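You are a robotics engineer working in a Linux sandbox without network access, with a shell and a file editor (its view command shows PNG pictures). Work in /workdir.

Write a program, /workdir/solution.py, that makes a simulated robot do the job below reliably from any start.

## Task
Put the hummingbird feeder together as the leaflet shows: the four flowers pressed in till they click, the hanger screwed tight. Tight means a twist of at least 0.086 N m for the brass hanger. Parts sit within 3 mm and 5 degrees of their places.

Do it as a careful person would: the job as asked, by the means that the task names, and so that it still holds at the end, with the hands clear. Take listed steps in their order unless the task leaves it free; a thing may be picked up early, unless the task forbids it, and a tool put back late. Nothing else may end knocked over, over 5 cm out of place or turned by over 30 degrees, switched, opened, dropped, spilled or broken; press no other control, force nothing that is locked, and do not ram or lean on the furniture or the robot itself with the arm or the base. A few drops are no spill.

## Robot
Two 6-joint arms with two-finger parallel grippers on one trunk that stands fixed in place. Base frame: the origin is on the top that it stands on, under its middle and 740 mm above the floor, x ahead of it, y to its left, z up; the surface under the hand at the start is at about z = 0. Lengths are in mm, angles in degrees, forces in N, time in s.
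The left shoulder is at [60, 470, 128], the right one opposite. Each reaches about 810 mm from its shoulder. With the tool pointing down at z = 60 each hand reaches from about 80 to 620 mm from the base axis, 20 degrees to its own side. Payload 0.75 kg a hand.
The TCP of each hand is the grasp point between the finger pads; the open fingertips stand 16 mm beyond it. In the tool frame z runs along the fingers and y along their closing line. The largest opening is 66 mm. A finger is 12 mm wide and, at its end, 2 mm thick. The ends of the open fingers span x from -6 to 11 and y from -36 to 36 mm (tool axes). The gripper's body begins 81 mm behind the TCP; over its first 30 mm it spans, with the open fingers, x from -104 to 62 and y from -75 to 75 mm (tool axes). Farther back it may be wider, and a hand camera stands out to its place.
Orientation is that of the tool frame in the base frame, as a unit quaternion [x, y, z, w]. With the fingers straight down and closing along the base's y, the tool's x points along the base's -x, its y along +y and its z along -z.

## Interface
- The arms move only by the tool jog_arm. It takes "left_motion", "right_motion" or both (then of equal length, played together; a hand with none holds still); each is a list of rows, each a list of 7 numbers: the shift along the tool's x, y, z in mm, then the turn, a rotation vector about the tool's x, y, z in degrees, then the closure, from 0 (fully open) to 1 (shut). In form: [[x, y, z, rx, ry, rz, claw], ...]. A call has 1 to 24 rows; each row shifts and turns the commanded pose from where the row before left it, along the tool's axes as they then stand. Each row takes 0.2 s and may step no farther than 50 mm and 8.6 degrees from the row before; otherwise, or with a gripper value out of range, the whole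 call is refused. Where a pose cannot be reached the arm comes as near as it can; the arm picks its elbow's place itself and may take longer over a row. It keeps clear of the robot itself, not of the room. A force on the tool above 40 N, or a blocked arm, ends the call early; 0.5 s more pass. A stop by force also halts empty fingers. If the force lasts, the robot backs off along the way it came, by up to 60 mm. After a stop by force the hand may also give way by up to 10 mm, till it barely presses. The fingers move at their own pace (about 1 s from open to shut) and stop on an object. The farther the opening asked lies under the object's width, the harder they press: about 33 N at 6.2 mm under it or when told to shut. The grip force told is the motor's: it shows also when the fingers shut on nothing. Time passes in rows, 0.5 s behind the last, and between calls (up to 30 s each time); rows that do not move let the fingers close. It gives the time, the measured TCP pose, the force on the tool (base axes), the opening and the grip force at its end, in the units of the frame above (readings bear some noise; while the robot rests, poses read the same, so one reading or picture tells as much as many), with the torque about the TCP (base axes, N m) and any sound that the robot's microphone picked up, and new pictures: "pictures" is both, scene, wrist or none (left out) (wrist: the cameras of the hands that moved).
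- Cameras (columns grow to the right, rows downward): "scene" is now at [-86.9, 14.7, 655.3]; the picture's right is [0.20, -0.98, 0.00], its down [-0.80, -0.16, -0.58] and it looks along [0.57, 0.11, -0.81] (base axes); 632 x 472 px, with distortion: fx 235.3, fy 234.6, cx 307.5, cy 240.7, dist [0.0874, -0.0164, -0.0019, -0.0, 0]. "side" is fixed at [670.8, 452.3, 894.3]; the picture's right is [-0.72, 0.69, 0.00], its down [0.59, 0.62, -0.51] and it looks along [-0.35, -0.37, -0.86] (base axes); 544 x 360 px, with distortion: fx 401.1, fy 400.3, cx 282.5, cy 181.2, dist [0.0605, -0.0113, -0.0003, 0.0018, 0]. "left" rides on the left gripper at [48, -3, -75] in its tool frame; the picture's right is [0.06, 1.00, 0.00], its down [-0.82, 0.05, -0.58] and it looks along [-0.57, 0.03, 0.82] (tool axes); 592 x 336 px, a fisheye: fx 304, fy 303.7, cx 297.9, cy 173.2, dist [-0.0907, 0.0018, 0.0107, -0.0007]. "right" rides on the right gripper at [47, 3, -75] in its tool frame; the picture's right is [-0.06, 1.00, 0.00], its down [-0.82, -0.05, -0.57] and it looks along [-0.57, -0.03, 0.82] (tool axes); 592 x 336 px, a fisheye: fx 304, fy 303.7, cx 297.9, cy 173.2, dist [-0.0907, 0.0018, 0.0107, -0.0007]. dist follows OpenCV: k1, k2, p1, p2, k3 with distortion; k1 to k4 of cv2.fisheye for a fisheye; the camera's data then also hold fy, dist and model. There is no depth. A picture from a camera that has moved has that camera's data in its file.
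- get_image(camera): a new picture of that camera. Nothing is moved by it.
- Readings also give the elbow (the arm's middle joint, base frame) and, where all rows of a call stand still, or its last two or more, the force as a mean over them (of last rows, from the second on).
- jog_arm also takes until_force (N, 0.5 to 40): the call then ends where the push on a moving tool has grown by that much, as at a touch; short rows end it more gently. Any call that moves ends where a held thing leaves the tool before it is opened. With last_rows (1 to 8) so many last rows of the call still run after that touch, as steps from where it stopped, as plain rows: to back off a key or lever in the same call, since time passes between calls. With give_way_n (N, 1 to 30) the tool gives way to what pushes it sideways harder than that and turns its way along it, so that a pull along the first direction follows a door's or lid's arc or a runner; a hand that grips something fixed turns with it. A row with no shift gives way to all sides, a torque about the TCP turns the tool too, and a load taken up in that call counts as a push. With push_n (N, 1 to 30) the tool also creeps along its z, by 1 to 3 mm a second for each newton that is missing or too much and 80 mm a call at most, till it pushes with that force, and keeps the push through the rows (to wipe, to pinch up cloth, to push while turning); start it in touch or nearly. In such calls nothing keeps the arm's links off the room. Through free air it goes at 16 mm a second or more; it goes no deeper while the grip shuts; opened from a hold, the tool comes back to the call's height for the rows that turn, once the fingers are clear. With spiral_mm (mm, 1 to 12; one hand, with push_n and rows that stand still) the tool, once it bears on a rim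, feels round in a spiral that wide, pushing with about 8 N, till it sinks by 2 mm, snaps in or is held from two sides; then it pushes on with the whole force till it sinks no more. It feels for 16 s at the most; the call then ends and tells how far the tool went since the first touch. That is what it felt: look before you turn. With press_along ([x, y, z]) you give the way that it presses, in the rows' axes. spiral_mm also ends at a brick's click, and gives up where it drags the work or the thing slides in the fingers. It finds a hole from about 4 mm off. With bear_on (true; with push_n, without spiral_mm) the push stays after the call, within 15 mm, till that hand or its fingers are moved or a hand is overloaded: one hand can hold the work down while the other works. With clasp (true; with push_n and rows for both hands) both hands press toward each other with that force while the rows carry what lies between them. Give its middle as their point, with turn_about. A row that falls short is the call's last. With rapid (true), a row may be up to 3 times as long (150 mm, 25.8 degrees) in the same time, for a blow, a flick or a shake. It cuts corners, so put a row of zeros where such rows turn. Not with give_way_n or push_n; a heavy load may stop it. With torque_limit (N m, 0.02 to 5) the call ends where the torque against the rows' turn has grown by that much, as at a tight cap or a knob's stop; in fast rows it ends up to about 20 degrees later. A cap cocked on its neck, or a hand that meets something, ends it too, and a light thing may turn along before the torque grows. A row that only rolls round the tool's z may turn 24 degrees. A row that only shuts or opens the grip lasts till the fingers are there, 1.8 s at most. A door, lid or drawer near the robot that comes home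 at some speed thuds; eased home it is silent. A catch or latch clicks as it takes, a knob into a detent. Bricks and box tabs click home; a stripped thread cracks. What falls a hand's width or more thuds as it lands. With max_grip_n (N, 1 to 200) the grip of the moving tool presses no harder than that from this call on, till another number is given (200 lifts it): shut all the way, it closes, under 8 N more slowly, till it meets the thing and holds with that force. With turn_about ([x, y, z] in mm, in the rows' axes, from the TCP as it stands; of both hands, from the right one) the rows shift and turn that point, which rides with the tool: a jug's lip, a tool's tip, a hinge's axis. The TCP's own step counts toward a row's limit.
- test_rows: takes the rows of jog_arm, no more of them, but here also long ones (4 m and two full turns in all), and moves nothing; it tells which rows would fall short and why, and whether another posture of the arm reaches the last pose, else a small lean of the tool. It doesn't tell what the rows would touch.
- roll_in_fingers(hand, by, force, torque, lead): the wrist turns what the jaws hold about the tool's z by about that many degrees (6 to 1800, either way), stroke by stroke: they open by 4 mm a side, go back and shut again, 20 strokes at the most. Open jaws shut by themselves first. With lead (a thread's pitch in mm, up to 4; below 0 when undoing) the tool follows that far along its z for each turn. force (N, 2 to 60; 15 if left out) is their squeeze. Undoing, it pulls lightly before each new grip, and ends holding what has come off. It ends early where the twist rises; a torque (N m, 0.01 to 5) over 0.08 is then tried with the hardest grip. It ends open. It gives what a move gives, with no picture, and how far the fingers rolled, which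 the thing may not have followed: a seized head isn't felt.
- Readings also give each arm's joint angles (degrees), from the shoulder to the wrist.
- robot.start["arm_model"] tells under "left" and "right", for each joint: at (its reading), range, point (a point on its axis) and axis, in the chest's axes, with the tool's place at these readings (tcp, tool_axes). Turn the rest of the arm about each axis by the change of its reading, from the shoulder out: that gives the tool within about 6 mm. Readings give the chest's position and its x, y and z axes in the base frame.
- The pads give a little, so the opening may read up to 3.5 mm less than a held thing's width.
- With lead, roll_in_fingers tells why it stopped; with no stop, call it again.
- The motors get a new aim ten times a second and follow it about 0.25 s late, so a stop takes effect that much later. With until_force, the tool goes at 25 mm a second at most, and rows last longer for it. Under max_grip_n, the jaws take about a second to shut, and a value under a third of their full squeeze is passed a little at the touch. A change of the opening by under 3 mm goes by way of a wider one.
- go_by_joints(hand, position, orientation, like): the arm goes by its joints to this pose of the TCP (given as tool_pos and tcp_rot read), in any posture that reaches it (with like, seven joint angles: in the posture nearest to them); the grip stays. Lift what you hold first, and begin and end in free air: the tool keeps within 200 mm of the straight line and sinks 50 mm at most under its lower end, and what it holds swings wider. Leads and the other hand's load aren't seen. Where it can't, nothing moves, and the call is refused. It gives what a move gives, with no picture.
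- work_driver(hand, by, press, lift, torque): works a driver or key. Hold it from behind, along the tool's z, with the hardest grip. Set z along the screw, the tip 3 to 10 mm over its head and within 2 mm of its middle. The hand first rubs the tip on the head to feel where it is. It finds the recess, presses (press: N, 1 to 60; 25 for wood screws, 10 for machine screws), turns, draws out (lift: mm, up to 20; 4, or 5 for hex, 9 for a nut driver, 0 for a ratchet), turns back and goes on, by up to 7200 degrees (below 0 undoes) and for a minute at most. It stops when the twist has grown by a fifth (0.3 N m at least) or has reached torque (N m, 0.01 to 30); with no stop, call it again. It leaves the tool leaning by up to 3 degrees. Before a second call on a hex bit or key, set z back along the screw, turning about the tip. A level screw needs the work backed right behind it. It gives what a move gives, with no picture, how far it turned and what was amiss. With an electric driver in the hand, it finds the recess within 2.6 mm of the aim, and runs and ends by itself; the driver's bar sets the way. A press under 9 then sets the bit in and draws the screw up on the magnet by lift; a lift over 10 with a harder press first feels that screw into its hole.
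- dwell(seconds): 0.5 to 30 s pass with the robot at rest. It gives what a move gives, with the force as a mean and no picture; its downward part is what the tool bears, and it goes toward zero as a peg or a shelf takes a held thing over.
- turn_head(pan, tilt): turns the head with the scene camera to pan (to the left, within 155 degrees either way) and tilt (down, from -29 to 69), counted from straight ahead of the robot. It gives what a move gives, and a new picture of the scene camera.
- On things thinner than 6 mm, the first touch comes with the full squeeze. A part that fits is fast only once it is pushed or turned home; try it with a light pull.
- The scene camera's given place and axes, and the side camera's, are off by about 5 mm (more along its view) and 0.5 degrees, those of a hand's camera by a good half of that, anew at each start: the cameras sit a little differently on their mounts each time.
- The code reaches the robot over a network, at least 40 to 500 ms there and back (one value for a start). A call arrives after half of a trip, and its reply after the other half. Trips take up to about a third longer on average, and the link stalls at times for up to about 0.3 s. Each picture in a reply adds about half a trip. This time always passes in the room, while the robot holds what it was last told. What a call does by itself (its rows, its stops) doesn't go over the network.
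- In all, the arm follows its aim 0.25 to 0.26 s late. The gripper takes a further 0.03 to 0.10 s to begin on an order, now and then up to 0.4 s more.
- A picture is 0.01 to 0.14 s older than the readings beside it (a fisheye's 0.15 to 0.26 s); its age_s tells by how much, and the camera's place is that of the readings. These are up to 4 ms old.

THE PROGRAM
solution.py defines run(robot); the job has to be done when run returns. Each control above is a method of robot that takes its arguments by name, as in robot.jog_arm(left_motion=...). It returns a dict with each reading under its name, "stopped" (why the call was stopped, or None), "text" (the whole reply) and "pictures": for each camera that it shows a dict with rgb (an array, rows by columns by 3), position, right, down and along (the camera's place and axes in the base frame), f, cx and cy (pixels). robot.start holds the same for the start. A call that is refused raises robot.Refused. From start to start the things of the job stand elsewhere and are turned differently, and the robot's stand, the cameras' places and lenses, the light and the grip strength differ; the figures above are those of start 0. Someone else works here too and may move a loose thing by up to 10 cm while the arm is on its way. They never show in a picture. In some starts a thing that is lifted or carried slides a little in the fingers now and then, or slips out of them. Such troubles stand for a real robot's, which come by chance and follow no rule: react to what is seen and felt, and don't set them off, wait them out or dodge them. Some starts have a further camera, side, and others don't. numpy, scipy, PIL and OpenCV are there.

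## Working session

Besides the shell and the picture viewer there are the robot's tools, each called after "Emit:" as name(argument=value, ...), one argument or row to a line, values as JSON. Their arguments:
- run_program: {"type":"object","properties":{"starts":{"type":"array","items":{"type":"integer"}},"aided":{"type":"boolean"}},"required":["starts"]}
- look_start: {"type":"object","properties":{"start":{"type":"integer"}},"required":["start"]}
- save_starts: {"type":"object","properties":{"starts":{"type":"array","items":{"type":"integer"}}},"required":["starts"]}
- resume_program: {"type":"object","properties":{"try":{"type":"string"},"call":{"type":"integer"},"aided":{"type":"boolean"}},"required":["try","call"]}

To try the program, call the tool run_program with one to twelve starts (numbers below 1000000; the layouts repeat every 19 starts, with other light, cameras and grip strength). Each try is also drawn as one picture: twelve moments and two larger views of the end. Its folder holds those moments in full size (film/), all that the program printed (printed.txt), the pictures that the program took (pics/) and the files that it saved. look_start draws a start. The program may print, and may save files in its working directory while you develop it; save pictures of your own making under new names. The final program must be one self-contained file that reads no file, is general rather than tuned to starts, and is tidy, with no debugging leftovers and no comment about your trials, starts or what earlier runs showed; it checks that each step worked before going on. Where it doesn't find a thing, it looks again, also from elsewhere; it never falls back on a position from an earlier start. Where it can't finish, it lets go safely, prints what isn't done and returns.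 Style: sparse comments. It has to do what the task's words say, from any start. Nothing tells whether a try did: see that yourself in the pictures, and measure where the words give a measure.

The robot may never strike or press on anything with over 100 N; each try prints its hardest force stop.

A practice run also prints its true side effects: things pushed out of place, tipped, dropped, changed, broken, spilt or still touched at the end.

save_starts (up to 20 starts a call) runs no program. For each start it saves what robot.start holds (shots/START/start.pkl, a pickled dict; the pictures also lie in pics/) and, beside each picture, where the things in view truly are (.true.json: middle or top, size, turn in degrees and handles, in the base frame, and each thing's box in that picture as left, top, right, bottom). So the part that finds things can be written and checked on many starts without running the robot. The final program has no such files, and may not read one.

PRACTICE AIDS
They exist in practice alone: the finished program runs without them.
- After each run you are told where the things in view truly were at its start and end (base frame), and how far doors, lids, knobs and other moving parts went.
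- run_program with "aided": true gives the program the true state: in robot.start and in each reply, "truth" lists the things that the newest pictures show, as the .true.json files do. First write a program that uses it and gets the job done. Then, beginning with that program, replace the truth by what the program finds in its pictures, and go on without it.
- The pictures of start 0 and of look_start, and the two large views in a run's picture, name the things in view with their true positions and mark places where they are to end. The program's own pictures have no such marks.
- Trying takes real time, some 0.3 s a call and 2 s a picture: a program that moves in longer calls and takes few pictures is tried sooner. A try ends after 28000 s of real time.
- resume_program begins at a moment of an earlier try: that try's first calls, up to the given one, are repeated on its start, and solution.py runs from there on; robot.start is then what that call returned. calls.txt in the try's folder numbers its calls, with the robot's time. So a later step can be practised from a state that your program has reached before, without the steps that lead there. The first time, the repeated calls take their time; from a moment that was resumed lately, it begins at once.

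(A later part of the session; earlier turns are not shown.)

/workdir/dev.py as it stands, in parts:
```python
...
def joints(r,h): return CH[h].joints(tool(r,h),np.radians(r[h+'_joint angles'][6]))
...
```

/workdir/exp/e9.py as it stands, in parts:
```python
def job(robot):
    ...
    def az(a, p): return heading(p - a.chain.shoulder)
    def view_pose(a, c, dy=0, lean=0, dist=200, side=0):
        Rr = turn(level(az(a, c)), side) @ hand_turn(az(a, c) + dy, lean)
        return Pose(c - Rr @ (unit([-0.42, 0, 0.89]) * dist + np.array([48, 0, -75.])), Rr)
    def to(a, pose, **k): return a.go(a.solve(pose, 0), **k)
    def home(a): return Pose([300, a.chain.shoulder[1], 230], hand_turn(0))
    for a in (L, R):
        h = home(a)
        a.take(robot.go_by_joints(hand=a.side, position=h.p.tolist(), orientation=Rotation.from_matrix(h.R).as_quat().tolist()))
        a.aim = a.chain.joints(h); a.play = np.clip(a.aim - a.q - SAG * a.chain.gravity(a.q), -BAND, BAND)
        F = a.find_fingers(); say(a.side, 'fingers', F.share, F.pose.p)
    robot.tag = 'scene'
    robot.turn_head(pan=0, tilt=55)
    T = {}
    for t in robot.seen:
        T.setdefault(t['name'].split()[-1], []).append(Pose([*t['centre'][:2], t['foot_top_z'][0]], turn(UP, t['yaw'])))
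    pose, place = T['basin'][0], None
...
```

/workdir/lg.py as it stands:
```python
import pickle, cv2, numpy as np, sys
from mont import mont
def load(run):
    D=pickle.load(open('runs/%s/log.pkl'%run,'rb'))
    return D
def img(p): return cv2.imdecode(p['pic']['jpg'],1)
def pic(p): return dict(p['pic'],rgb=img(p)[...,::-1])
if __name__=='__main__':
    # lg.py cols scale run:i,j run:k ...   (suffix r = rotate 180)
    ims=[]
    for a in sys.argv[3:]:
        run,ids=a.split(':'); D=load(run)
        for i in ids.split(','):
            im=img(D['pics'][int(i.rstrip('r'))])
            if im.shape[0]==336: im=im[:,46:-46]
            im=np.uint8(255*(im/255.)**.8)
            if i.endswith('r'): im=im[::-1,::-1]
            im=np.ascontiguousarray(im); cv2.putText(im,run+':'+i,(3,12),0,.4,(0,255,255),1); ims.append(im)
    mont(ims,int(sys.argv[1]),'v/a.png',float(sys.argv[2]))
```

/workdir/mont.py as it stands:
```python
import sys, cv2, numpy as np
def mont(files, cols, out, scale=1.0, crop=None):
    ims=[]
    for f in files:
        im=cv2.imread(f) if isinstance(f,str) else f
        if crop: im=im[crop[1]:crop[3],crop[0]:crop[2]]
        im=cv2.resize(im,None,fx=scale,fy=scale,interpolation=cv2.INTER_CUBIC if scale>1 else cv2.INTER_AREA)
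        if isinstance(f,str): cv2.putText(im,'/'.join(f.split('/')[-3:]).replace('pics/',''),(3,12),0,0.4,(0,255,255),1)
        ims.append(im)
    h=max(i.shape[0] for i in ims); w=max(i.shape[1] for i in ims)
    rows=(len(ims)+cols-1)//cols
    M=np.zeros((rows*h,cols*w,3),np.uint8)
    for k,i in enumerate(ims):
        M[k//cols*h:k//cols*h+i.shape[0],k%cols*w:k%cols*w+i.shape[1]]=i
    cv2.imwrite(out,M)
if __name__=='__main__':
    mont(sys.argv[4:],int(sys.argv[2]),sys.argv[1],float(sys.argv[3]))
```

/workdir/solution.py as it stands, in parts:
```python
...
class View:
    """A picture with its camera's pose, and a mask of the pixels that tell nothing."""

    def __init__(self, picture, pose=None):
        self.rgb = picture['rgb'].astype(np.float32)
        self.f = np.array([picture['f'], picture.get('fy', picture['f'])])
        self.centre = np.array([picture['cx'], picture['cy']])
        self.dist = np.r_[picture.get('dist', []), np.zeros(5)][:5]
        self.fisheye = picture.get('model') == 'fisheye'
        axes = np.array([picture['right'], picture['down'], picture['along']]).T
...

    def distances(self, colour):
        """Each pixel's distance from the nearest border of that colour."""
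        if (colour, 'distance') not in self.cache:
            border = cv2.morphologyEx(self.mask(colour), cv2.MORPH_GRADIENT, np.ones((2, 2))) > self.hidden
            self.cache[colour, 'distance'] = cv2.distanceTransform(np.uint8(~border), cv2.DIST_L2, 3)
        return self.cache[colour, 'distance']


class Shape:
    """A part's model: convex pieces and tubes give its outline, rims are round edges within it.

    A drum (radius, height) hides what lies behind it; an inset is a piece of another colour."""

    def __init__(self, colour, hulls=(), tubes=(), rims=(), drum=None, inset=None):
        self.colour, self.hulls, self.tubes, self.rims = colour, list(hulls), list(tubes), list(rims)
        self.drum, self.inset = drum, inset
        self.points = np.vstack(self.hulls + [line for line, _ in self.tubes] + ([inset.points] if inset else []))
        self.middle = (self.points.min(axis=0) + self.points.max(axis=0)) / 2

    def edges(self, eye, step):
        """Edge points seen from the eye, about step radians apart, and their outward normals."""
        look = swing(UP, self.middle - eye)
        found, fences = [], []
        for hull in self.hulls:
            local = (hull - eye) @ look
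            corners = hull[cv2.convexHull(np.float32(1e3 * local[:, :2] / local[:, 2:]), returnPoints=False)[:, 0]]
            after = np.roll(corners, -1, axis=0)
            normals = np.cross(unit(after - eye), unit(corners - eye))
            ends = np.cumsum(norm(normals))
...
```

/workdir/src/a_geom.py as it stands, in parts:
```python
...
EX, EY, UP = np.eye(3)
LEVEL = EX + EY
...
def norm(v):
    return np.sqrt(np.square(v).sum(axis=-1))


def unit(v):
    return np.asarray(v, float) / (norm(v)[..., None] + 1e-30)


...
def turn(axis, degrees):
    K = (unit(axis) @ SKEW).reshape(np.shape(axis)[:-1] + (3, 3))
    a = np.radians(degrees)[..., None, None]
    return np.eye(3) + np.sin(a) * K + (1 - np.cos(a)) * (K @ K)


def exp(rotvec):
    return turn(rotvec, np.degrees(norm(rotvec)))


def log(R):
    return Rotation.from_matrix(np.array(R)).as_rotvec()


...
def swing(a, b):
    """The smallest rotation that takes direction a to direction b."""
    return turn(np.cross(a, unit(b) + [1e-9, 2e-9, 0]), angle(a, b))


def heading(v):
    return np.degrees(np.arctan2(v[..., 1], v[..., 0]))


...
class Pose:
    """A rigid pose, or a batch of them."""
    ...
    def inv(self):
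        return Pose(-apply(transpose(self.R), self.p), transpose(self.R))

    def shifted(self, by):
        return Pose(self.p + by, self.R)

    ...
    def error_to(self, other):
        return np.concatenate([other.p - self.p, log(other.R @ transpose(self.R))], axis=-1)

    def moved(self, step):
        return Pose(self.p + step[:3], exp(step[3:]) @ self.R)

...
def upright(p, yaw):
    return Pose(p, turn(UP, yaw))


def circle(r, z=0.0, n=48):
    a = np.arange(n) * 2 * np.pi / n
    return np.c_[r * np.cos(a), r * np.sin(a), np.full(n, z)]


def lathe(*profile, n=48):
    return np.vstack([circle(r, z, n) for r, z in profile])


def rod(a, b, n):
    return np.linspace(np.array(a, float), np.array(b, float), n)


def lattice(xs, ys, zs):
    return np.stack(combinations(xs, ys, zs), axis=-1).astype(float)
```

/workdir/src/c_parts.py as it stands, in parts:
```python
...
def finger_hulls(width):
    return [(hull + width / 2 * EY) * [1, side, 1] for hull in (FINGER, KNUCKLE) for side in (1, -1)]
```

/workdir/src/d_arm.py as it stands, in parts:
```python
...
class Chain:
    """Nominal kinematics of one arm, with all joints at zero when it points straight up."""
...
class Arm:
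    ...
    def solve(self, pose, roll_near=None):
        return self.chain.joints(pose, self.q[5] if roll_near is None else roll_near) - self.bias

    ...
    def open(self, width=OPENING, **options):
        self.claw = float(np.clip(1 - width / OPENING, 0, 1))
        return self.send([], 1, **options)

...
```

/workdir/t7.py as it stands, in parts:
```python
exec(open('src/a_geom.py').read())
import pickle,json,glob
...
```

```bash
cd /workdir && cat > src/b_vision.py <<'E'


# ---------------------------------------------------------------- pictures

# Linear colour measures that fall off where a part of that colour ends.
CHANNELS = {'red': (1, -1, 0), 'green': (-0.5, 1, -0.5), 'yellow': (-0.3, 1, -0.85),
            'wood': (1, 0, -1), 'dark': (-0.2, -0.3, -0.5)}


def disc(size):
    return cv2.getStructuringElement(cv2.MORPH_ELLIPSE, (size, size))


def large_patches(mask, area):
    _, labels, stats, _ = cv2.connectedComponentsWithStats(np.uint8(mask))
    large = stats[:, cv2.CC_STAT_AREA] > area
    large[0] = False
    return np.uint8(large[labels])


class View:
    """A picture with its camera's pose, and a mask of the pixels that tell nothing."""

    def __init__(self, picture):
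        self.rgb = picture['rgb'].astype(np.float32)
        self.f = np.array([picture['f'], picture.get('fy', picture['f'])])
        self.centre = np.array([picture['cx'], picture['cy']])
        self.dist = np.r_[picture.get('dist', []), np.zeros(5)][:5]
        self.fisheye = picture.get('model') == 'fisheye'
        axes = np.array([picture['right'], picture['down'], picture['along']]).T
        self.pose = Pose(picture['position'], exp(log(axes)))
        self.light = float(np.percentile(self.rgb.max(axis=2), 80))
        top, low = self.rgb.max(axis=2), self.rgb.min(axis=2)
        dark = np.uint8((top < 0.42 * self.light) & (top - low < 0.06 * self.light + 0.12 * top))
        self.robot = large_patches(cv2.morphologyEx(dark, cv2.MORPH_OPEN, disc(3)), 1500)
        self.hidden = np.zeros_like(self.robot)
        self.cache = {}

    def project(self, points):
        return self.pixels(self.pose.inv()(points))

    def pixels(self, rays):
        x, y, z = np.moveaxis(rays, -1, 0)
        k = self.dist
        if self.fisheye:
            r = np.hypot(x, y) + 1e-12
            t = np.minimum(np.arctan2(r, z), 1.6)
            s = t * np.polyval([k[3], k[2], k[1], k[0], 1], t * t) / r
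            return np.stack([x * s, y * s], -1) * self.f + self.centre
        z = np.maximum(z, 1e-3)
        x, y = x / z, y / z
        r2 = np.minimum(x * x + y * y, 3)
        s = np.polyval([k[4], k[1], k[0], 1], r2)
        return np.stack([x * s + 2 * k[2] * x * y + k[3] * (r2 + 2 * x * x),
                         y * s + 2 * k[3] * x * y + k[2] * (r2 + 2 * y * y)], -1) * self.f + self.centre

    def channel(self, colour):
        if colour not in self.cache:
            self.cache[colour] = self.rgb @ np.float32(CHANNELS[colour]) / self.light
        return self.cache[colour]

    def mask(self, colour):
        """255 where the picture has that colour; brass counts as yellow."""
        if (colour, 'mask') not in self.cache:
            r, g, b = np.moveaxis(np.log(cv2.GaussianBlur(self.rgb, (0, 0), 0.6) + 0.05 * self.light), -1, 0)
            if colour == 'red':
                found = r - g > 0.25 + 2 * np.maximum(g - b, (b - g) / 2)
            elif colour == 'green':
                found = (g - r > 0.15) & (g - b > 0.1)
            elif colour == 'yellow':
                found = (g - b > 0.2) & (g - b > 1.6 * (r - g) + 0.15) & (r - g > -0.12)
            else:
                found = (r - b > 0.2) & (r - g > 0.05) & (g - b > 0.05)
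            self.cache[colour, 'mask'] = np.uint8(found) * np.uint8(255)
        return self.cache[colour, 'mask']

    def distances(self, colour):
        """Each pixel's distance from the nearest border of that colour."""
        if (colour, 'distance') not in self.cache:
            border = cv2.morphologyEx(self.mask(colour), cv2.MORPH_GRADIENT, np.ones((2, 2)))
            self.cache[colour, 'distance'] = cv2.distanceTransform(~border, cv2.DIST_L2, 3)
        return self.cache[colour, 'distance']

    @staticmethod
    def sample(image, uv, outside=0):
        uv = np.float32(uv).reshape(len(uv), -1, 2)
        values = cv2.remap(image, uv, None, cv2.INTER_LINEAR, borderMode=cv2.BORDER_CONSTANT, borderValue=outside)
        return values[:, 0] if uv.shape[1] == 1 else values

    def shows(self, uv):
        return self.sample(self.hidden, uv, outside=255) == 0

    def silhouette(self, shape, pose, margin=0):
        mask = np.zeros_like(self.hidden)
        for hull in shape.solids:
            corners = cv2.convexHull(np.int32(np.clip(self.project(pose(hull)), -3000, 3000) * 8))
            cv2.fillConvexPoly(mask, corners, 255, shift=3)
        for line, radius in shape.tubes:
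            line = pose(line)
            width = 2 * radius * self.f[0] / norm(line - self.pose.p).mean()
            corners = np.int32(np.clip(self.project(line), -3000, 3000) * 8)
            cv2.polylines(mask, [corners], False, 255, int(np.clip(width, 1, 99)), shift=3)
        return cv2.dilate(mask, disc(2 * margin + 1))

    def without(self, things, margin=2):
        """The same view with these (shape, pose) pairs masked out."""
        view = copy.copy(self)
        for shape, pose in things:
            view.hidden = view.hidden | self.silhouette(shape, pose, margin)
        return view

    def without_robot(self):
        view = copy.copy(self)
        view.hidden = self.hidden | cv2.dilate(self.robot * np.uint8(255), disc(5))
        return view


class Shape:
    """A part's model: convex pieces and tubes give its outline, rims are round edges within it.

    A drum (radius, height) hides what lies behind it; an inset is a piece of another colour."""

    def __init__(self, colour, hulls=(), tubes=(), rims=(), drum=None, inset=None):
        self.colour, self.hulls, self.tubes, self.rims = colour, list(hulls), list(tubes), list(rims)
        self.drum, self.inset = drum, inset
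        self.solids = self.hulls + (inset.hulls if inset else [])
        if drum:
            self.solids.append(lathe((drum[0], 0), drum))
        self.points = np.vstack(self.solids + [line for line, _ in self.tubes])
        self.middle = (self.points.min(axis=0) + self.points.max(axis=0)) / 2

    def edges(self, eye, step):
        """Edge points seen from the eye, about step radians apart, and their outward normals."""
        look = swing(UP, self.middle - eye)
        found, fences = [], []
        for hull in self.hulls:
            local = (hull - eye) @ look
            corners = hull[cv2.convexHull(np.float32(1e3 * local[:, :2] / local[:, 2:]), returnPoints=False)[:, 0]]
            after = np.roll(corners, -1, axis=0)
            normals = np.cross(unit(after - eye), unit(corners - eye))
            ends = np.cumsum(norm(normals))
            at = np.arange(step / 2, ends[-1], step)
            k = np.searchsorted(ends, at)
            back = ((ends[k] - at) / norm(normals)[k])[:, None]
            fences.append(unit(normals))
            found.append((after[k] + back * (corners[k] - after[k]), fences[-1][k]))
        for line, radius in self.tubes:
            sights = unit(line - eye)
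            side = unit(np.cross(np.gradient(line, axis=0), sights))
            walked = np.cumsum(norm(np.gradient(sights, axis=0))) // step
            spaced = np.diff(walked, prepend=-1) > 0
            found += [((line + radius * s)[spaced], s[spaced]) for s in (side, -side)]
        points, normals = (np.vstack(x) for x in zip(*found))
        beside = unit(unit(points - eye) + 0.15 * step * normals)
        free = np.ones(len(points), bool)
        for fence in fences:
            free &= (beside @ fence.T).max(axis=1) > 0
        for line, radius in self.tubes:
            free &= (beside @ unit(line - eye).T < np.cos(radius / norm(line - eye))).all(axis=1)
        if self.drum:
            sight = eye - points
            top = np.clip((self.drum[1] - points[:, 2]) / np.maximum(sight[:, 2], 1e-6), 0, 1)
            nearest = np.clip(-(points * sight)[:, :2].sum(axis=1) / norm(sight[:, :2]) ** 2, 0, top)
            free &= (norm((points + nearest[:, None] * sight)[:, :2]) > self.drum[0]) | (top == 0)
        found = [(points[free], normals[free])]
        for x, y, z, radius, outward in self.rims:
            if eye[2] - z > 0.3 * norm(eye - [x, y, z]):
                radial = circle(1, n=max(10, int(2 * np.pi * radius / norm(eye - [x, y, z]) / step)))
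                ring = [x, y, z] + radius * radial
                found.append((ring, outward * unit(np.cross(np.cross(UP, radial), eye - ring))))
        return tuple(np.vstack(x) for x in zip(*found))


def match_edges(view, shape, pose, reach):
    """Visible model edge points, their normals, and how many pixels off the picture has them (nan if nowhere)."""
    camera = pose.inv() * view.pose
    f = view.f[0]
    points, normals = shape.edges(camera.p, 3 / f)
    offsets = np.arange(-reach - 2.5, reach + 2.6, 0.5)
    if not len(points):
        return points, normals, np.zeros(0)
    uv = view.pixels((unit(points - camera.p)[:, None] + normals[:, None] * offsets[:, None] / f) @ camera.R)
    blind = ~view.shows(uv)
    seen = ~blind[:, len(offsets) // 2 - 3:len(offsets) // 2 + 4].any(axis=1)
    profile = view.sample(view.channel(shape.colour), uv)
    drop = np.zeros_like(profile)
    drop[:, 2:-2] = profile[:, :-4] - profile[:, 4:]
    usable = ~ndimage.maximum_filter1d(blind, 7, axis=1) & (abs(offsets) <= reach)
    if shape.colour != 'dark':
        coloured = view.sample(view.mask(shape.colour), uv) > 60
        usable &= np.roll(ndimage.maximum_filter1d(coloured, 7, axis=1), 2, axis=1)
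    usable &= drop >= ndimage.maximum_filter1d(drop, 3, axis=1)
    best = np.argmax(drop * usable / (1 + (offsets / reach) ** 2), axis=1)
    rows = np.arange(len(best))
    near = np.clip(best[:, None] + np.arange(-3, 4), 0, len(offsets) - 1)
    weight = np.maximum(drop[rows[:, None], near] - 0.5 * drop[rows, best][:, None], 0) + 1e-9
    off = (weight * offsets[near]).sum(axis=1) / weight.sum(axis=1)
    off[~usable[rows, best] | (drop[rows, best] < 0.03)] = np.nan
    return points[seen], normals[seen], off[seen]


class Fit:
    """A fitted pose, with the number and the share of the model's edge points that the pictures bear out."""

    def __init__(self, pose, share=0.0, count=0, info=None):
        self.pose, self.share, self.count, self.info = pose, share, count, info

    def good(self, share=0.55, count=20):
        return self.share >= share and self.count >= count


def fit(views, shape, guess, reach=10, slack=15, tilt=6, spin=30):
    """Moves the model from the guess onto the views' edges. Slack is in mm, tilt and spin in degrees."""
    along = np.outer(guess.axis, guess.axis)
    prior = np.zeros((6, 6))
    prior[:3, :3] = np.diag(1 / np.square(np.ones(3) * slack))
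    prior[3:, 3:] = (np.eye(3) - along) / np.radians(tilt) ** 2 + along / np.radians(spin) ** 2
    centre, back = Pose(shape.middle), Pose(-shape.middle)
    pose = start = guess * centre
    for span in [r for r in (24, 24, 16, 10, 10, 6, 4) if r <= reach] + [3, 2, 2]:
        rows = []
        for view in views:
            for piece in filter(None, (shape, shape.inset)):
                points, normals, off = match_edges(view, piece, pose * back, span)
                arms, normals = (points - shape.middle) @ pose.R.T, normals @ pose.R.T
                scale = view.f[0] / norm(arms + pose.p - view.pose.p)
                rows.append(np.c_[np.c_[normals, np.cross(arms, normals)] * scale[:, None], off])
        rows = np.vstack(rows)
        matched = rows[np.isfinite(rows[:, 6])]
        if len(matched) < 8:
            return Fit(guess)
        J, off = matched[:, :6], matched[:, 6]
        move, noise = np.zeros(6), max(0.5, span / 4)
        for scale in (2, 1, 0.7, 0.5):
            weight = 1 / (1 + ((off - J @ move) / (scale * span / 2.5)) ** 2) ** 2 / noise ** 2
            info = J.T @ (J * weight[:, None])
            move = np.linalg.solve(info + prior, J.T @ (weight * off) + prior @ pose.error_to(start))
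        pose = pose.moved(move)
    count = int((abs(off - J @ move) < 1).sum())
    return Fit(pose * back, count / len(rows), count, info)


def search(view, shape, guesses, radius, keep=3, **options):
    """Fits of the likeliest guesses, best first, each tried at level shifts up to that radius."""
    ranked = []
    for guess in guesses:
        eye = guess.inv()(view.pose.p)
        scale = norm(eye - shape.middle) / view.f[0]
        points = guess(shape.edges(eye, 3 / view.f[0])[0])
        points = points[::len(points) // 70 + 1]
        pitch = max(2.5 * scale, radius / 14)
        ticks = np.arange(-int(radius / pitch), int(radius / pitch) + 1) * pitch
        shifts = lattice(ticks, ticks, 0)
        shifts = shifts[norm(shifts) <= radius]
        uv = view.project(points + shifts[:, None])
        cost = np.minimum(view.sample(view.distances(shape.colour), uv) / (2 * pitch / scale), 1)
        cost = np.where(view.shows(uv), cost, 0.6).mean(axis=1) + 0.05 * norm(shifts) / (radius + 1)
        ranked.append((cost.min(), guess.shifted(shifts[np.argmin(cost)]), pitch / scale))
    ranked.sort(key=lambda entry: entry[0])
    fits = [fit([view], shape, guess, reach=max(6, 2.5 * pitch), **options) for _, guess, pitch in ranked[:keep]]
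    return max(fits, key=lambda found: found.share * found.count)
E
cat > shp.py <<'E'
# dev: parametric shapes, calibration, overlays
import pickle, json, glob
exec(open('src/a_geom.py').read()); exec(open('src/b_vision.py').read())
from lg import load,img,pic
from mont import mont
np.set_printoptions(precision=2,suppress=True,linewidth=200)
def flower(P):
    pet=Pose([P['pr'],0,P['pz']],turn(EY,-P['pt']))(np.vstack([circle(1,0,32)*[P['pa'],P['pb'],0]+[0,0,z] for z in (-P['th'],P['th'])]))
    return Shape('yellow',[lathe((P['tip'],0),(P['sr'],P['sz']),(P['sr2'],P['bz']),n=24),lathe((P['br'],P['bz']),(P['br2'],P['bt']),n=32)]+[pet@turn(UP,72*k).T for k in range(5)],rims=[(0,0,P['ez'],P['er'],-1)])
PF=dict(pr=8.4,pz=21,pt=17.4,pa=6.6,pb=7.2,th=.69,tip=3.5,sr=4.8,sr2=4.8,sz=2,bz=8.3,br=10.2,br2=10.2,bt=19,ez=20,er=2.8)
def hanger(P):
    ring=circle(P['R'],0,120)[np.r_[:120,0]][:,[0,2,1]]+[0,0,P['rz']]
    return Shape('yellow',[lathe((P['br'],0),(P['br'],P['bz']),(P['sr'],P['cz']),n=32)],[(ring,P['r']),(rod([0,0,P['cz']],[0,0,P['rz']-P['R']],32),P['sr'])])
PH=dict(R=14.75,r=2.25,rz=65.1,br=9,bz=20.3,cz=25.7,sr=2.06)
def cover(P):
    return Shape('red',[lathe((P['R0'],0),(P['R'],P['z1']),(P['R2'],P['z']),n=120),lathe((P['br'],P['z']),(P['br'],P['H']))],rims=[(0,0,P['H'],P['hr'],-1)]+[(*(P['pr']*turn(UP,90*k)[:2,0]),P['pz'],P['pd'],-1) for k in range(4)])
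PC=dict(R0=74,R=75,z1=9.2,R2=73,z=11.4,br=16.7,H=27.5,hr=3.6,pr=48,pd=5.45,pz=11.3)
def cup(P):
    return Shape('green',[lathe((P['R0'],0),(P['R'],P['H']))],rims=[(0,0,P['H'],P['Ri'],-1),(0,0,P['sz'],P['so'],1),(0,0,P['sz'],P['si'],-1)])
PU=dict(R0=20.6,R=24,H=22,Ri=20.95,sz=22,so=7.55,si=3.65)
def basin(P):
    return Shape('red',[],[(circle(P['R'],P['z'],300)[np.r_[:300,0]],P['r'])]+[(rod([P['s0'],0,P['z']],[P['R']-4,0,P['z']],8)@turn(UP,60*k).T,P['sr']) for k in range(6)],drum=(74,31),inset=Shape('yellow',[lathe((P['rr'],P['r0']),(P['rr'],P['r1']),n=16)]))
PB=dict(R=92,r=2.45,z=12.3,s0=75,sr=3.05,rr=2.65,r0=28,r1=76.7)
def edges_of(v,S,pose,r): return tuple(np.concatenate(x) for x in zip(*[match_edges(v,q,pose,r) for q in (S,S.inset) if q]))
def draw(v,shape,pose,size=300,box=None):
    X,D,off=edges_of(v,shape,pose,2)
    uv=v.project(pose(shape.points)); lo=np.maximum(uv.min(0)-8,0); hi=np.minimum(uv.max(0)+8,v.rgb.shape[1::-1]); c=(lo+hi)/2; w=max(20,(hi-lo).max())
    if box: c,w=np.array(box[:2]),box[2]
    s=size/w; M=np.array([[s,0,size/2-s*c[0]],[0,s,size/2-s*c[1]]])
    im=cv2.warpAffine(np.uint8(255*(np.clip(v.rgb[...,::-1],0,255)/255)**.8),M,(size,size),flags=cv2.INTER_CUBIC)
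    for p,o in zip(v.project(pose(X)),off):
        cv2.circle(im,tuple(np.int32((M@np.r_[p,1])*16)),14,(0,255,0) if abs(o)<1 else (255,0,255),-1,cv2.LINE_AA,4)
    return im
def calib(make,P,items,free,iters=5,zsd=1.0,tsd=.5):
    """items: dict(v,pose,z (origin height or None),tilt)"""
    from scipy.spatial import cKDTree
    P=dict(P)
    for it in range(iters):
        S=make(P); Sd=[make({**P,k:P[k]+.05}) for k in free]
        A=np.zeros((len(free),)*2); b=np.zeros(len(free)); st=[]
        for x in items:
            v=x['v']; F=fit([v],S,x['pose'],reach=4,tilt=x.get('tsd',tsd),slack=(10,10,x.get('zsd',zsd)/3)); x['fit']=F
            if not F.good(.5): continue
            x['pose']=Pose(F.pose.p*LEVEL+x['pose'].p*UP,swing(F.pose.axis,x['pose'].axis)@F.pose.R if x.get('tsd',tsd)<2 else F.pose.R); pose=F.pose
            st.append((F.share,F.pose.p[2]-x['pose'].p[2]))
            X,D,off=edges_of(v,S,pose,3); ok=np.isfinite(off); X,D,off=X[ok],D[ok],off[ok]
            e=(pose.inv()*v.pose).p; f=v.f[0]; ray=unit(X-e)
            def dist(Sx):
                Y,N=(np.vstack(z) for z in zip(*[q.edges(e,.7/f) for q in (Sx,Sx.inset) if q])); _,k=cKDTree(np.c_[unit(Y-e)*f,N*3]).query(np.c_[ray*f,D*3])
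                return ((unit(Y[k]-e)-ray)*N[k]).sum(1)*f
            d0=dist(S); Js=np.clip(np.array([(dist(s)-d0)/.05 for s in Sd]).T,-6,6)
            Dw=D@pose.R.T; Jp=np.c_[Dw,np.cross(X@pose.R.T,Dw)]*(f/norm(X-e))[:,None]
            w=1/(1+(off/.8)**2)**2
            pr=np.zeros((6,6)); pr[:3,:3]=np.diag([1e-3,1e-3,1/x.get('zsd',zsd)**2]); al=np.outer(pose.axis,pose.axis); pr[3:,3:]=(np.eye(3)-al)/np.radians(x.get('tsd',tsd))**2+al
            H=Jp.T@(Jp*w[:,None])+pr; C=Js.T@(Jp*w[:,None])
            A+=Js.T@(Js*w[:,None])-C@np.linalg.solve(H,C.T); b+=Js.T@(w*off)-C@np.linalg.solve(H,Jp.T@(w*off)+pr@pose.error_to(x['pose']))
        d=np.linalg.solve(A+np.eye(len(free))*1.0,b)
        for k,x in zip(free,np.clip(d,-1,1)): P[k]=round(P[k]+x,2)
        if it==iters-1: print(it,len(st),'of',len(items),np.mean(st,0),{k:float(P[k]) for k in free})
    print('sigma',np.sqrt(np.diag(np.linalg.inv(A+1e-3*np.eye(len(free))))))
    return P
E
cat > t8.py <<'E'
# dumps views (with final calibration) of old-format runs to views.pkl, using the old code
import glob,pickle
for f in sorted(glob.glob('old/src1/[a-z]_*.py')): exec(open(f).read())
from lg import load,pic
out=[]
for run in sorted(glob.glob('runs/012_*'))+['runs/008_start1','runs/008_start5','runs/008_start13','runs/007_start1','runs/007_start2','runs/007_start5','runs/007_start13']:
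    D=load(run[5:]); st=D['start']; CH={h:Chain(st['arm_model'][h],np.array(st['chest position'])) for h in ('left','right')}
    for i,p in enumerate(D['pics']):
        h=p['h']; e=dict(run=run[5:],i=i,h=h,tag=p['tag'],pic=p['pic'],truth=p['truth'],fingers=[])
        if h in CH:
            if i<2: continue
            r=p['r']; T=Pose(r[h+'_tool_pos'],Rotation.from_quat(r[h+'_tcp_rot']).as_matrix())
            told=Pose(**D['pics'][0]['mount'][h]); v=View(pic(p)); q=CH[h].joints(v.pose*told.inv(),np.radians(r[h+'_joint angles'][6]))
            tool=CH[h].pose(q+D['pics'][-1]['bias'][h]); cam=tool*Pose(**p['mount'][h]); e.update(tool=(tool.p,tool.R),cam=(cam.p,cam.R),width=r[h+'_grip_width'],fingers=[tool(x) for x in finger_hulls(r[h+'_grip_width'])])
        out.append(e)
pickle.dump(out,open('v/views.pkl','wb')); print(len(out))
E
python3 t8.py; ls -la v/views.pkl; cat >> shp.py <<'E'
def views(): return pickle.load(open('v/views.pkl','rb'))
def V(e):
    v=View(pic(e))
    if 'cam' in e: v.pose=Pose(*e['cam']); v=v.without_robot().without([(Shape('dark',e['fingers']),Pose())])
    return v
E
cat > t9.py <<'E'
from shp import *
E=views()
def items(name,S,sel,maxd=330,tilt=0,spins=(0,),z0=None):
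    out=[]
    for e in E:
        if 'cam' not in e or not sel(e) or not e['truth']: continue
        v=None
        for t in e['truth']:
            if name not in t['name'] or abs(t['tilt']-tilt)>3: continue
            c=np.array(t['centre']); z=t['foot_top_z'][0]
            if norm(c-e['cam'][0])>maxd or (tilt==0 and z not in (0,16)) or c[2]>60: continue
            v=v or V(e); uv=v.project(c)
            if not (100<uv[0]<500 and 30<uv[1]<260): continue
            if tilt==0: G=[upright([c[0],c[1],z],t['yaw']+s) for s in spins]
            else:
                G=[Pose((0,0,0),turn(UP,y)@turn(EX,tilt)@turn(UP,s)) for y in range(0,360,15 if tilt<170 else 360) for s in spins]
                G=[g.shifted(c*LEVEL-g(S.middle)*LEVEL+z0*UP) for g in G]
            F=search(v,S,G,15,keep=4,tilt=.5 if tilt in (0,180) else 5,slack=(15,15,1))
            if F.good(.45,12): out.append(dict(v=v,e=e,t=t,fit=F,tsd=.5 if tilt in(0,180) else 5,pose=Pose(F.pose.p*LEVEL+G[0].p*UP,swing(F.pose.axis,G[0].axis)@F.pose.R if tilt in(0,180) else F.pose.R)))
    return out
if __name__=='__main__':
    S=flower(PF); sel=lambda e:e['run'][:3] in('012','008')
    up=items('flower',S,sel,215,0,(-18,)); inv=items('flower',S,sel,300,180,(0,18,36,54),24); side=items('flower',S,sel,300,75,(0,24,48),8)
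    print(len(up),len(inv),len(side))
    for x in side: x['zsd']=3
    P=calib(flower,PF,up+inv*2+side*2,'pr pz pt pa pb th tip sr sr2 sz bz br br2 bt ez er'.split(),7,zsd=.7)
    S=flower(P)
    for g in (up,inv,side): print(np.percentile([x['fit'].share for x in g],[5,50,95]),np.mean([x['fit'].pose.p[2] for x in g]),np.mean([x['fit'].pose.tilt for x in g]))
    for x in side: print(x['fit'].pose.tilt,x['fit'].pose.p[2],heading(x['fit'].pose.axis),x['t']['yaw'])
    mont([draw(x['v'],S,x['fit'].pose,200) for x in up[:3]+up[-3:]+inv[:2]+side[:6]],7,'v/a.png')
E
time python3 t9.py
```

```text
694
-rw-r--r-- 1 agent agent 59131510 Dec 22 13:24 v/views.pkl
70 13 26
6 123 of 148 [ 0.91 -0.06] {'pr': 7.84, 'pz': 22.36, 'pt': 11.52, 'pa': 7.0, 'pb': 7.34, 'th': 0.73, 'tip': 3.17, 'sr': 4.53, 'sr2': 4.72, 'sz': 2.37, 'bz': 8.73, 'br': 10.22, 'br2': 10.18, 'bt': 18.98, 'ez': 19.91, 'er': 2.74}
sigma [0.15 0.11 0.3  0.16 0.06 0.05 0.14 0.13 0.19 0.38 0.1  0.04 0.09 0.3  0.11 0.03]
[0.89 0.97 1.  ] 0.024818589754336835 0.10946108383739984
[0.97 1.   1.  ] 23.997943881430974 179.94052575703506
[0.37 0.52 0.94] 7.813664039296277 76.48931504625581
72.48518583874505 7.77621479648619 107.08835772650654 11.0
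73.05989714031821 7.529054376296309 107.27170333132027 11.0
72.27197454558203 7.853316325615491 106.26525034107462 11.0
71.63037457126423 7.847054964415692 106.15343522203969 11.0
71.50578353882504 7.351229291510119 -108.94823232490452 151.0
68.25960254581004 7.970799914411584 38.12463317270021 151.0
79.35477397619667 9.261222959396463 25.543632848665162 151.0
72.55361151978387 7.097379095920103 -107.40442079076011 151.0
74.3390359823719 7.802225888637275 -46.758624342915454 31.0
76.36920107848718 7.624434597670347 -47.69903835331427 31.0
76.93995822508853 8.854843199536884 132.33173828347645 0.0
77.84164937109786 7.870270880314681 126.95443014775294 0.0
74.78207563653304 8.003662589930633 134.17161351432424 -2.0
81.24277940656884 7.934311671005293 128.37148315903013 -6.0
73.04056937949417 7.254268017521354 132.23469433812784 -6.0
81.08271135974294 7.651973295101989 127.43102636959388 -6.0
76.28053771710921 7.7775482804462435 133.5326758908175 -6.0
82.67652427588331 8.307681781283456 127.20806552664136 -8.0
83.41154564608738 7.809826257890989 126.35569300627958 -8.0
83.47911623440044 7.875844414621544 125.3095105580426 -9.0
89.23662222513084 7.572486460242792 128.75398715528746 -9.0
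73.67773072086744 8.415343562441842 -141.1457840724713 -123.0
73.48012510504577 7.707022175001164 -141.00637749530742 -123.0
75.11166632958118 7.370585292854277 -105.36735343060566 151.0
77.94228861849668 6.861489708681244 -104.84629656074102 151.0
76.66685021413957 7.775175224469244 -95.87892510964092 -11.0
real	0m41.934s
user	0m41.580s
sys	0m0.691s
```

View /workdir/v/a.png

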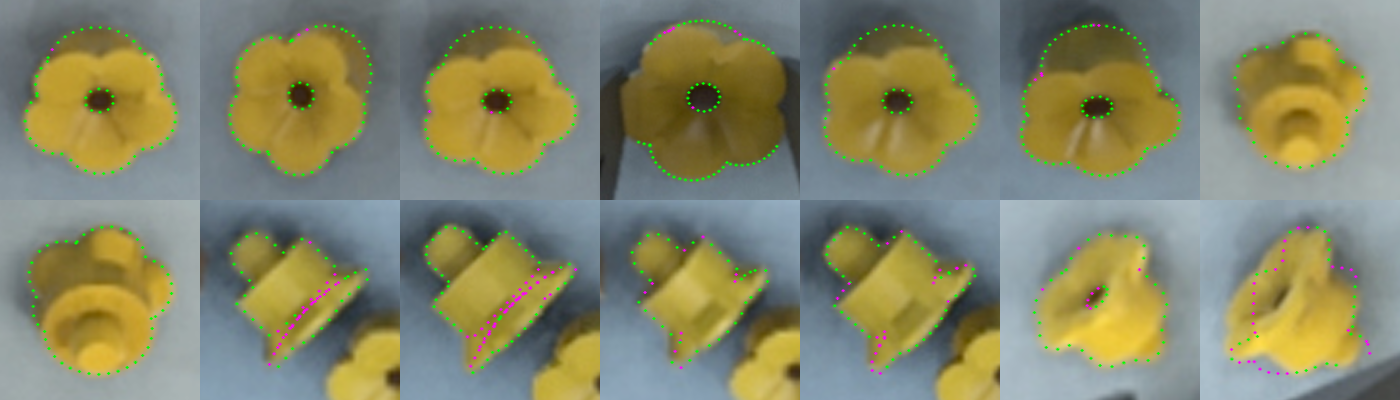

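```bash
cd /workdir && python3 - <<'E'
s=open('shp.py').read()
s=s.replace("""    return Shape('yellow',[lathe((P['tip'],0)""","""    pet=np.vstack([pet,circle(P['fr'],P['fz'],20)[[0,1,2,18,19]],[[0,0,P['fz']],[0,0,P['cz']]]])
    return Shape('yellow',[lathe((P['tip'],0)""")
s=s.replace("PF=dict(pr=8.4,pz=21,pt=17.4,pa=6.6,pb=7.2,th=.69,tip=3.5,sr=4.8,sr2=4.8,sz=2,bz=8.3,br=10.2,br2=10.2,bt=19,ez=20,er=2.8)","PF=dict(pr=7.84,pz=22.4,pt=11.5,pa=7,pb=7.3,th=.6,tip=3.2,sr=4.55,sr2=4.7,sz=2.4,bz=8.7,br=10.2,br2=10.2,bt=19,ez=19.9,er=2.74,fr=10.2,fz=18.5,cz=22.5)")
open('shp.py','w').write(s)
s=open('t9.py').read()
s=s.replace("keep=4,","keep=4 if tilt in (0,180) else 12,").replace("bz br br2 bt ez er'","bz br br2 ez er fz cz'").replace("sel=lambda e:e['run'][:3] in('012','008')","sel=lambda e:e['run'][:3]=='012' or e['run']=='008_start1'")
s=s.replace("up[:3]+up[-3:]+inv[:2]+side[:6]","up[-2:]+inv[:2]+side[:10]")
open('t9.py','w').write(s)
E
python3 t9.py; cat > t10.py <<'E'
from t9 import *
sel=lambda e:e['run'][:3]=='012' or e['run'] in('008_start1',)
def rep(g): print(' n',len(g),'share',np.percentile([x['fit'].share for x in g],[5,25,50,95]),'z',np.mean([x['fit'].pose.p[2]-x['pose'].p[2] for x in g]).round(2),np.std([x['fit'].pose.p[2]-x['pose'].p[2] for x in g]).round(2))
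ims=[]
g=items('hanger',hanger(PH),sel,300); P=calib(hanger,PH,g,'R r rz br bz cz sr'.split(),zsd=1); rep(g); ims+=[draw(x['v'],hanger(P),x['fit'].pose,200) for x in sorted(g,key=lambda x:x['fit'].share)[:7]]
g=items('cup',cup(PU),sel,330); P=calib(cup,PU,g,'R0 R Ri sz so si'.split(),zsd=1); rep(g); ims+=[draw(x['v'],cup(P),x['fit'].pose,200) for x in sorted(g,key=lambda x:x['fit'].share)[:3]]
g=items('cover',cover(PC),sel,330); P=calib(cover,PC,g,'R0 R z1 R2 br H hr pr pd pz'.split(),zsd=1); rep(g); ims+=[draw(x['v'],cover(P),x['fit'].pose,200) for x in sorted(g,key=lambda x:x['fit'].share)[:2]]
g=items('basin',basin(PB),lambda e:sel(e) and e['tag']=='basin',330); P=calib(basin,PB,g,'R r z sr rr r1'.split(),zsd=1); rep(g); ims+=[draw(x['v'],basin(P),x['fit'].pose,200) for x in sorted(g,key=lambda x:x['fit'].share)[:2]]
mont([cv2.imread('v/a.png'),(mont(ims,7,'v/b.png'),cv2.imread('v/b.png'))[1]],1,'v/a.png')
E
python3 t10.py
```

```text
58 6 21
6 94 of 112 [ 0.94 -0.09] {'pr': 7.54, 'pz': 23.3, 'pt': 5.26, 'pa': 7.22, 'pb': 7.35, 'th': 0.67, 'tip': 2.6, 'sr': 4.44, 'sr2': 4.73, 'sz': 2.36, 'bz': 9.13, 'br': 10.14, 'br2': 10.05, 'ez': 20.37, 'er': 2.7, 'fz': 18.18, 'cz': 22.25}
sigma [0.16 0.13 0.97 0.16 0.06 0.06 0.24 0.13 0.18 0.21 0.12 0.05 0.13 0.13 0.03 0.19 0.64]
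[0.92 0.97 1.  ] 0.011530405568899898 0.1082128968468137
[1. 1. 1.] 24.00738351374049 179.93809897243455
[0.4  0.55 0.97] 7.7211078619998075 75.30984739906337
72.33045275409903 7.747790639943954 106.27929952432586 11.0
73.38602720982871 7.609715759717516 105.6565670474981 11.0
69.40202202337213 7.762947330910241 106.65363570414712 11.0
70.24850690488384 7.917569787529966 107.4129856126725 11.0
71.90737027852272 7.433913130959565 -108.57518026369911 151.0
74.16937415019845 7.262690969793146 -106.19547865097503 151.0
72.33918571235296 7.281997024211819 -107.37186022264983 151.0
72.58074266121334 7.190314379591489 -107.39174006325803 151.0
74.72933714821936 8.000522592141817 -47.782579885445564 31.0
75.51903009191271 7.629679080662915 -47.63018223340242 31.0
80.19752904250385 8.051094696821089 134.60025837438363 0.0
83.68866387317212 8.49388594219035 134.8184925494719 0.0
76.28138255864457 8.340227294675087 124.42548911211117 0.0
79.07360634098876 7.587531888536579 127.19465204308736 -6.0
70.19238746105911 7.137166368756997 129.62084158645666 -6.0
75.83291775590047 7.6719145843971805 126.4293637145024 -6.0
76.5305914496881 7.655379457853719 125.5390560428546 -6.0
78.6437383348214 7.533499484885224 126.82583298546277 -8.0
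82.3956433601326 7.902221819840266 125.00506680159549 -8.0
80.74439971282986 8.00187079102846 123.91462619444155 -9.0
71.31388655598673 7.931332077548558 157.50093001252247 -9.0
4 38 of 38 [0.92 0.02] {'R': 14.9, 'r': 2.31, 'rz': 66.15, 'br': 9.1, 'bz': 20.88, 'cz': 25.22, 'sr': 2.14}
sigma [0.04 0.01 0.13 0.04 0.2  3.09 0.05]
 n 38 share [0.75 0.89 0.94 1.  ] z 0.02 0.09
4 25 of 25 [0.79 0.04] {'R0': 19.99, 'R': 23.78, 'Ri': 20.48, 'sz': 21.93, 'so': 7.53, 'si': 3.42}
sigma [0.1  0.05 0.04 0.09 0.04 0.06]
 n 25 share [0.62 0.68 0.83 0.93] z 0.04 0.12
4 17 of 17 [0.93 0.06] {'R0': 73.08, 'R': 74.48, 'z1': 10.52, 'R2': 73.86, 'br': 16.7, 'H': 28.98, 'hr': 3.56, 'pr': 47.68, 'pd': 5.22, 'pz': 12.55}
sigma [ 0.2   0.14  0.23  0.12 31.62  0.27  0.05  0.11  0.04  0.25]
 n 17 share [0.87 0.9  0.94 0.97] z 0.06 0.61
4 48 of 48 [ 0.99 -0.05] {'R': 91.81, 'r': 2.45, 'z': 12.62, 'sr': 3.03, 'rr': 2.61, 'r1': 77.05}
sigma [0.11 0.01 0.15 0.02 0.02 0.16]
 n 48 share [0.95 0.98 0.99 1.  ] z -0.05 0.63
```

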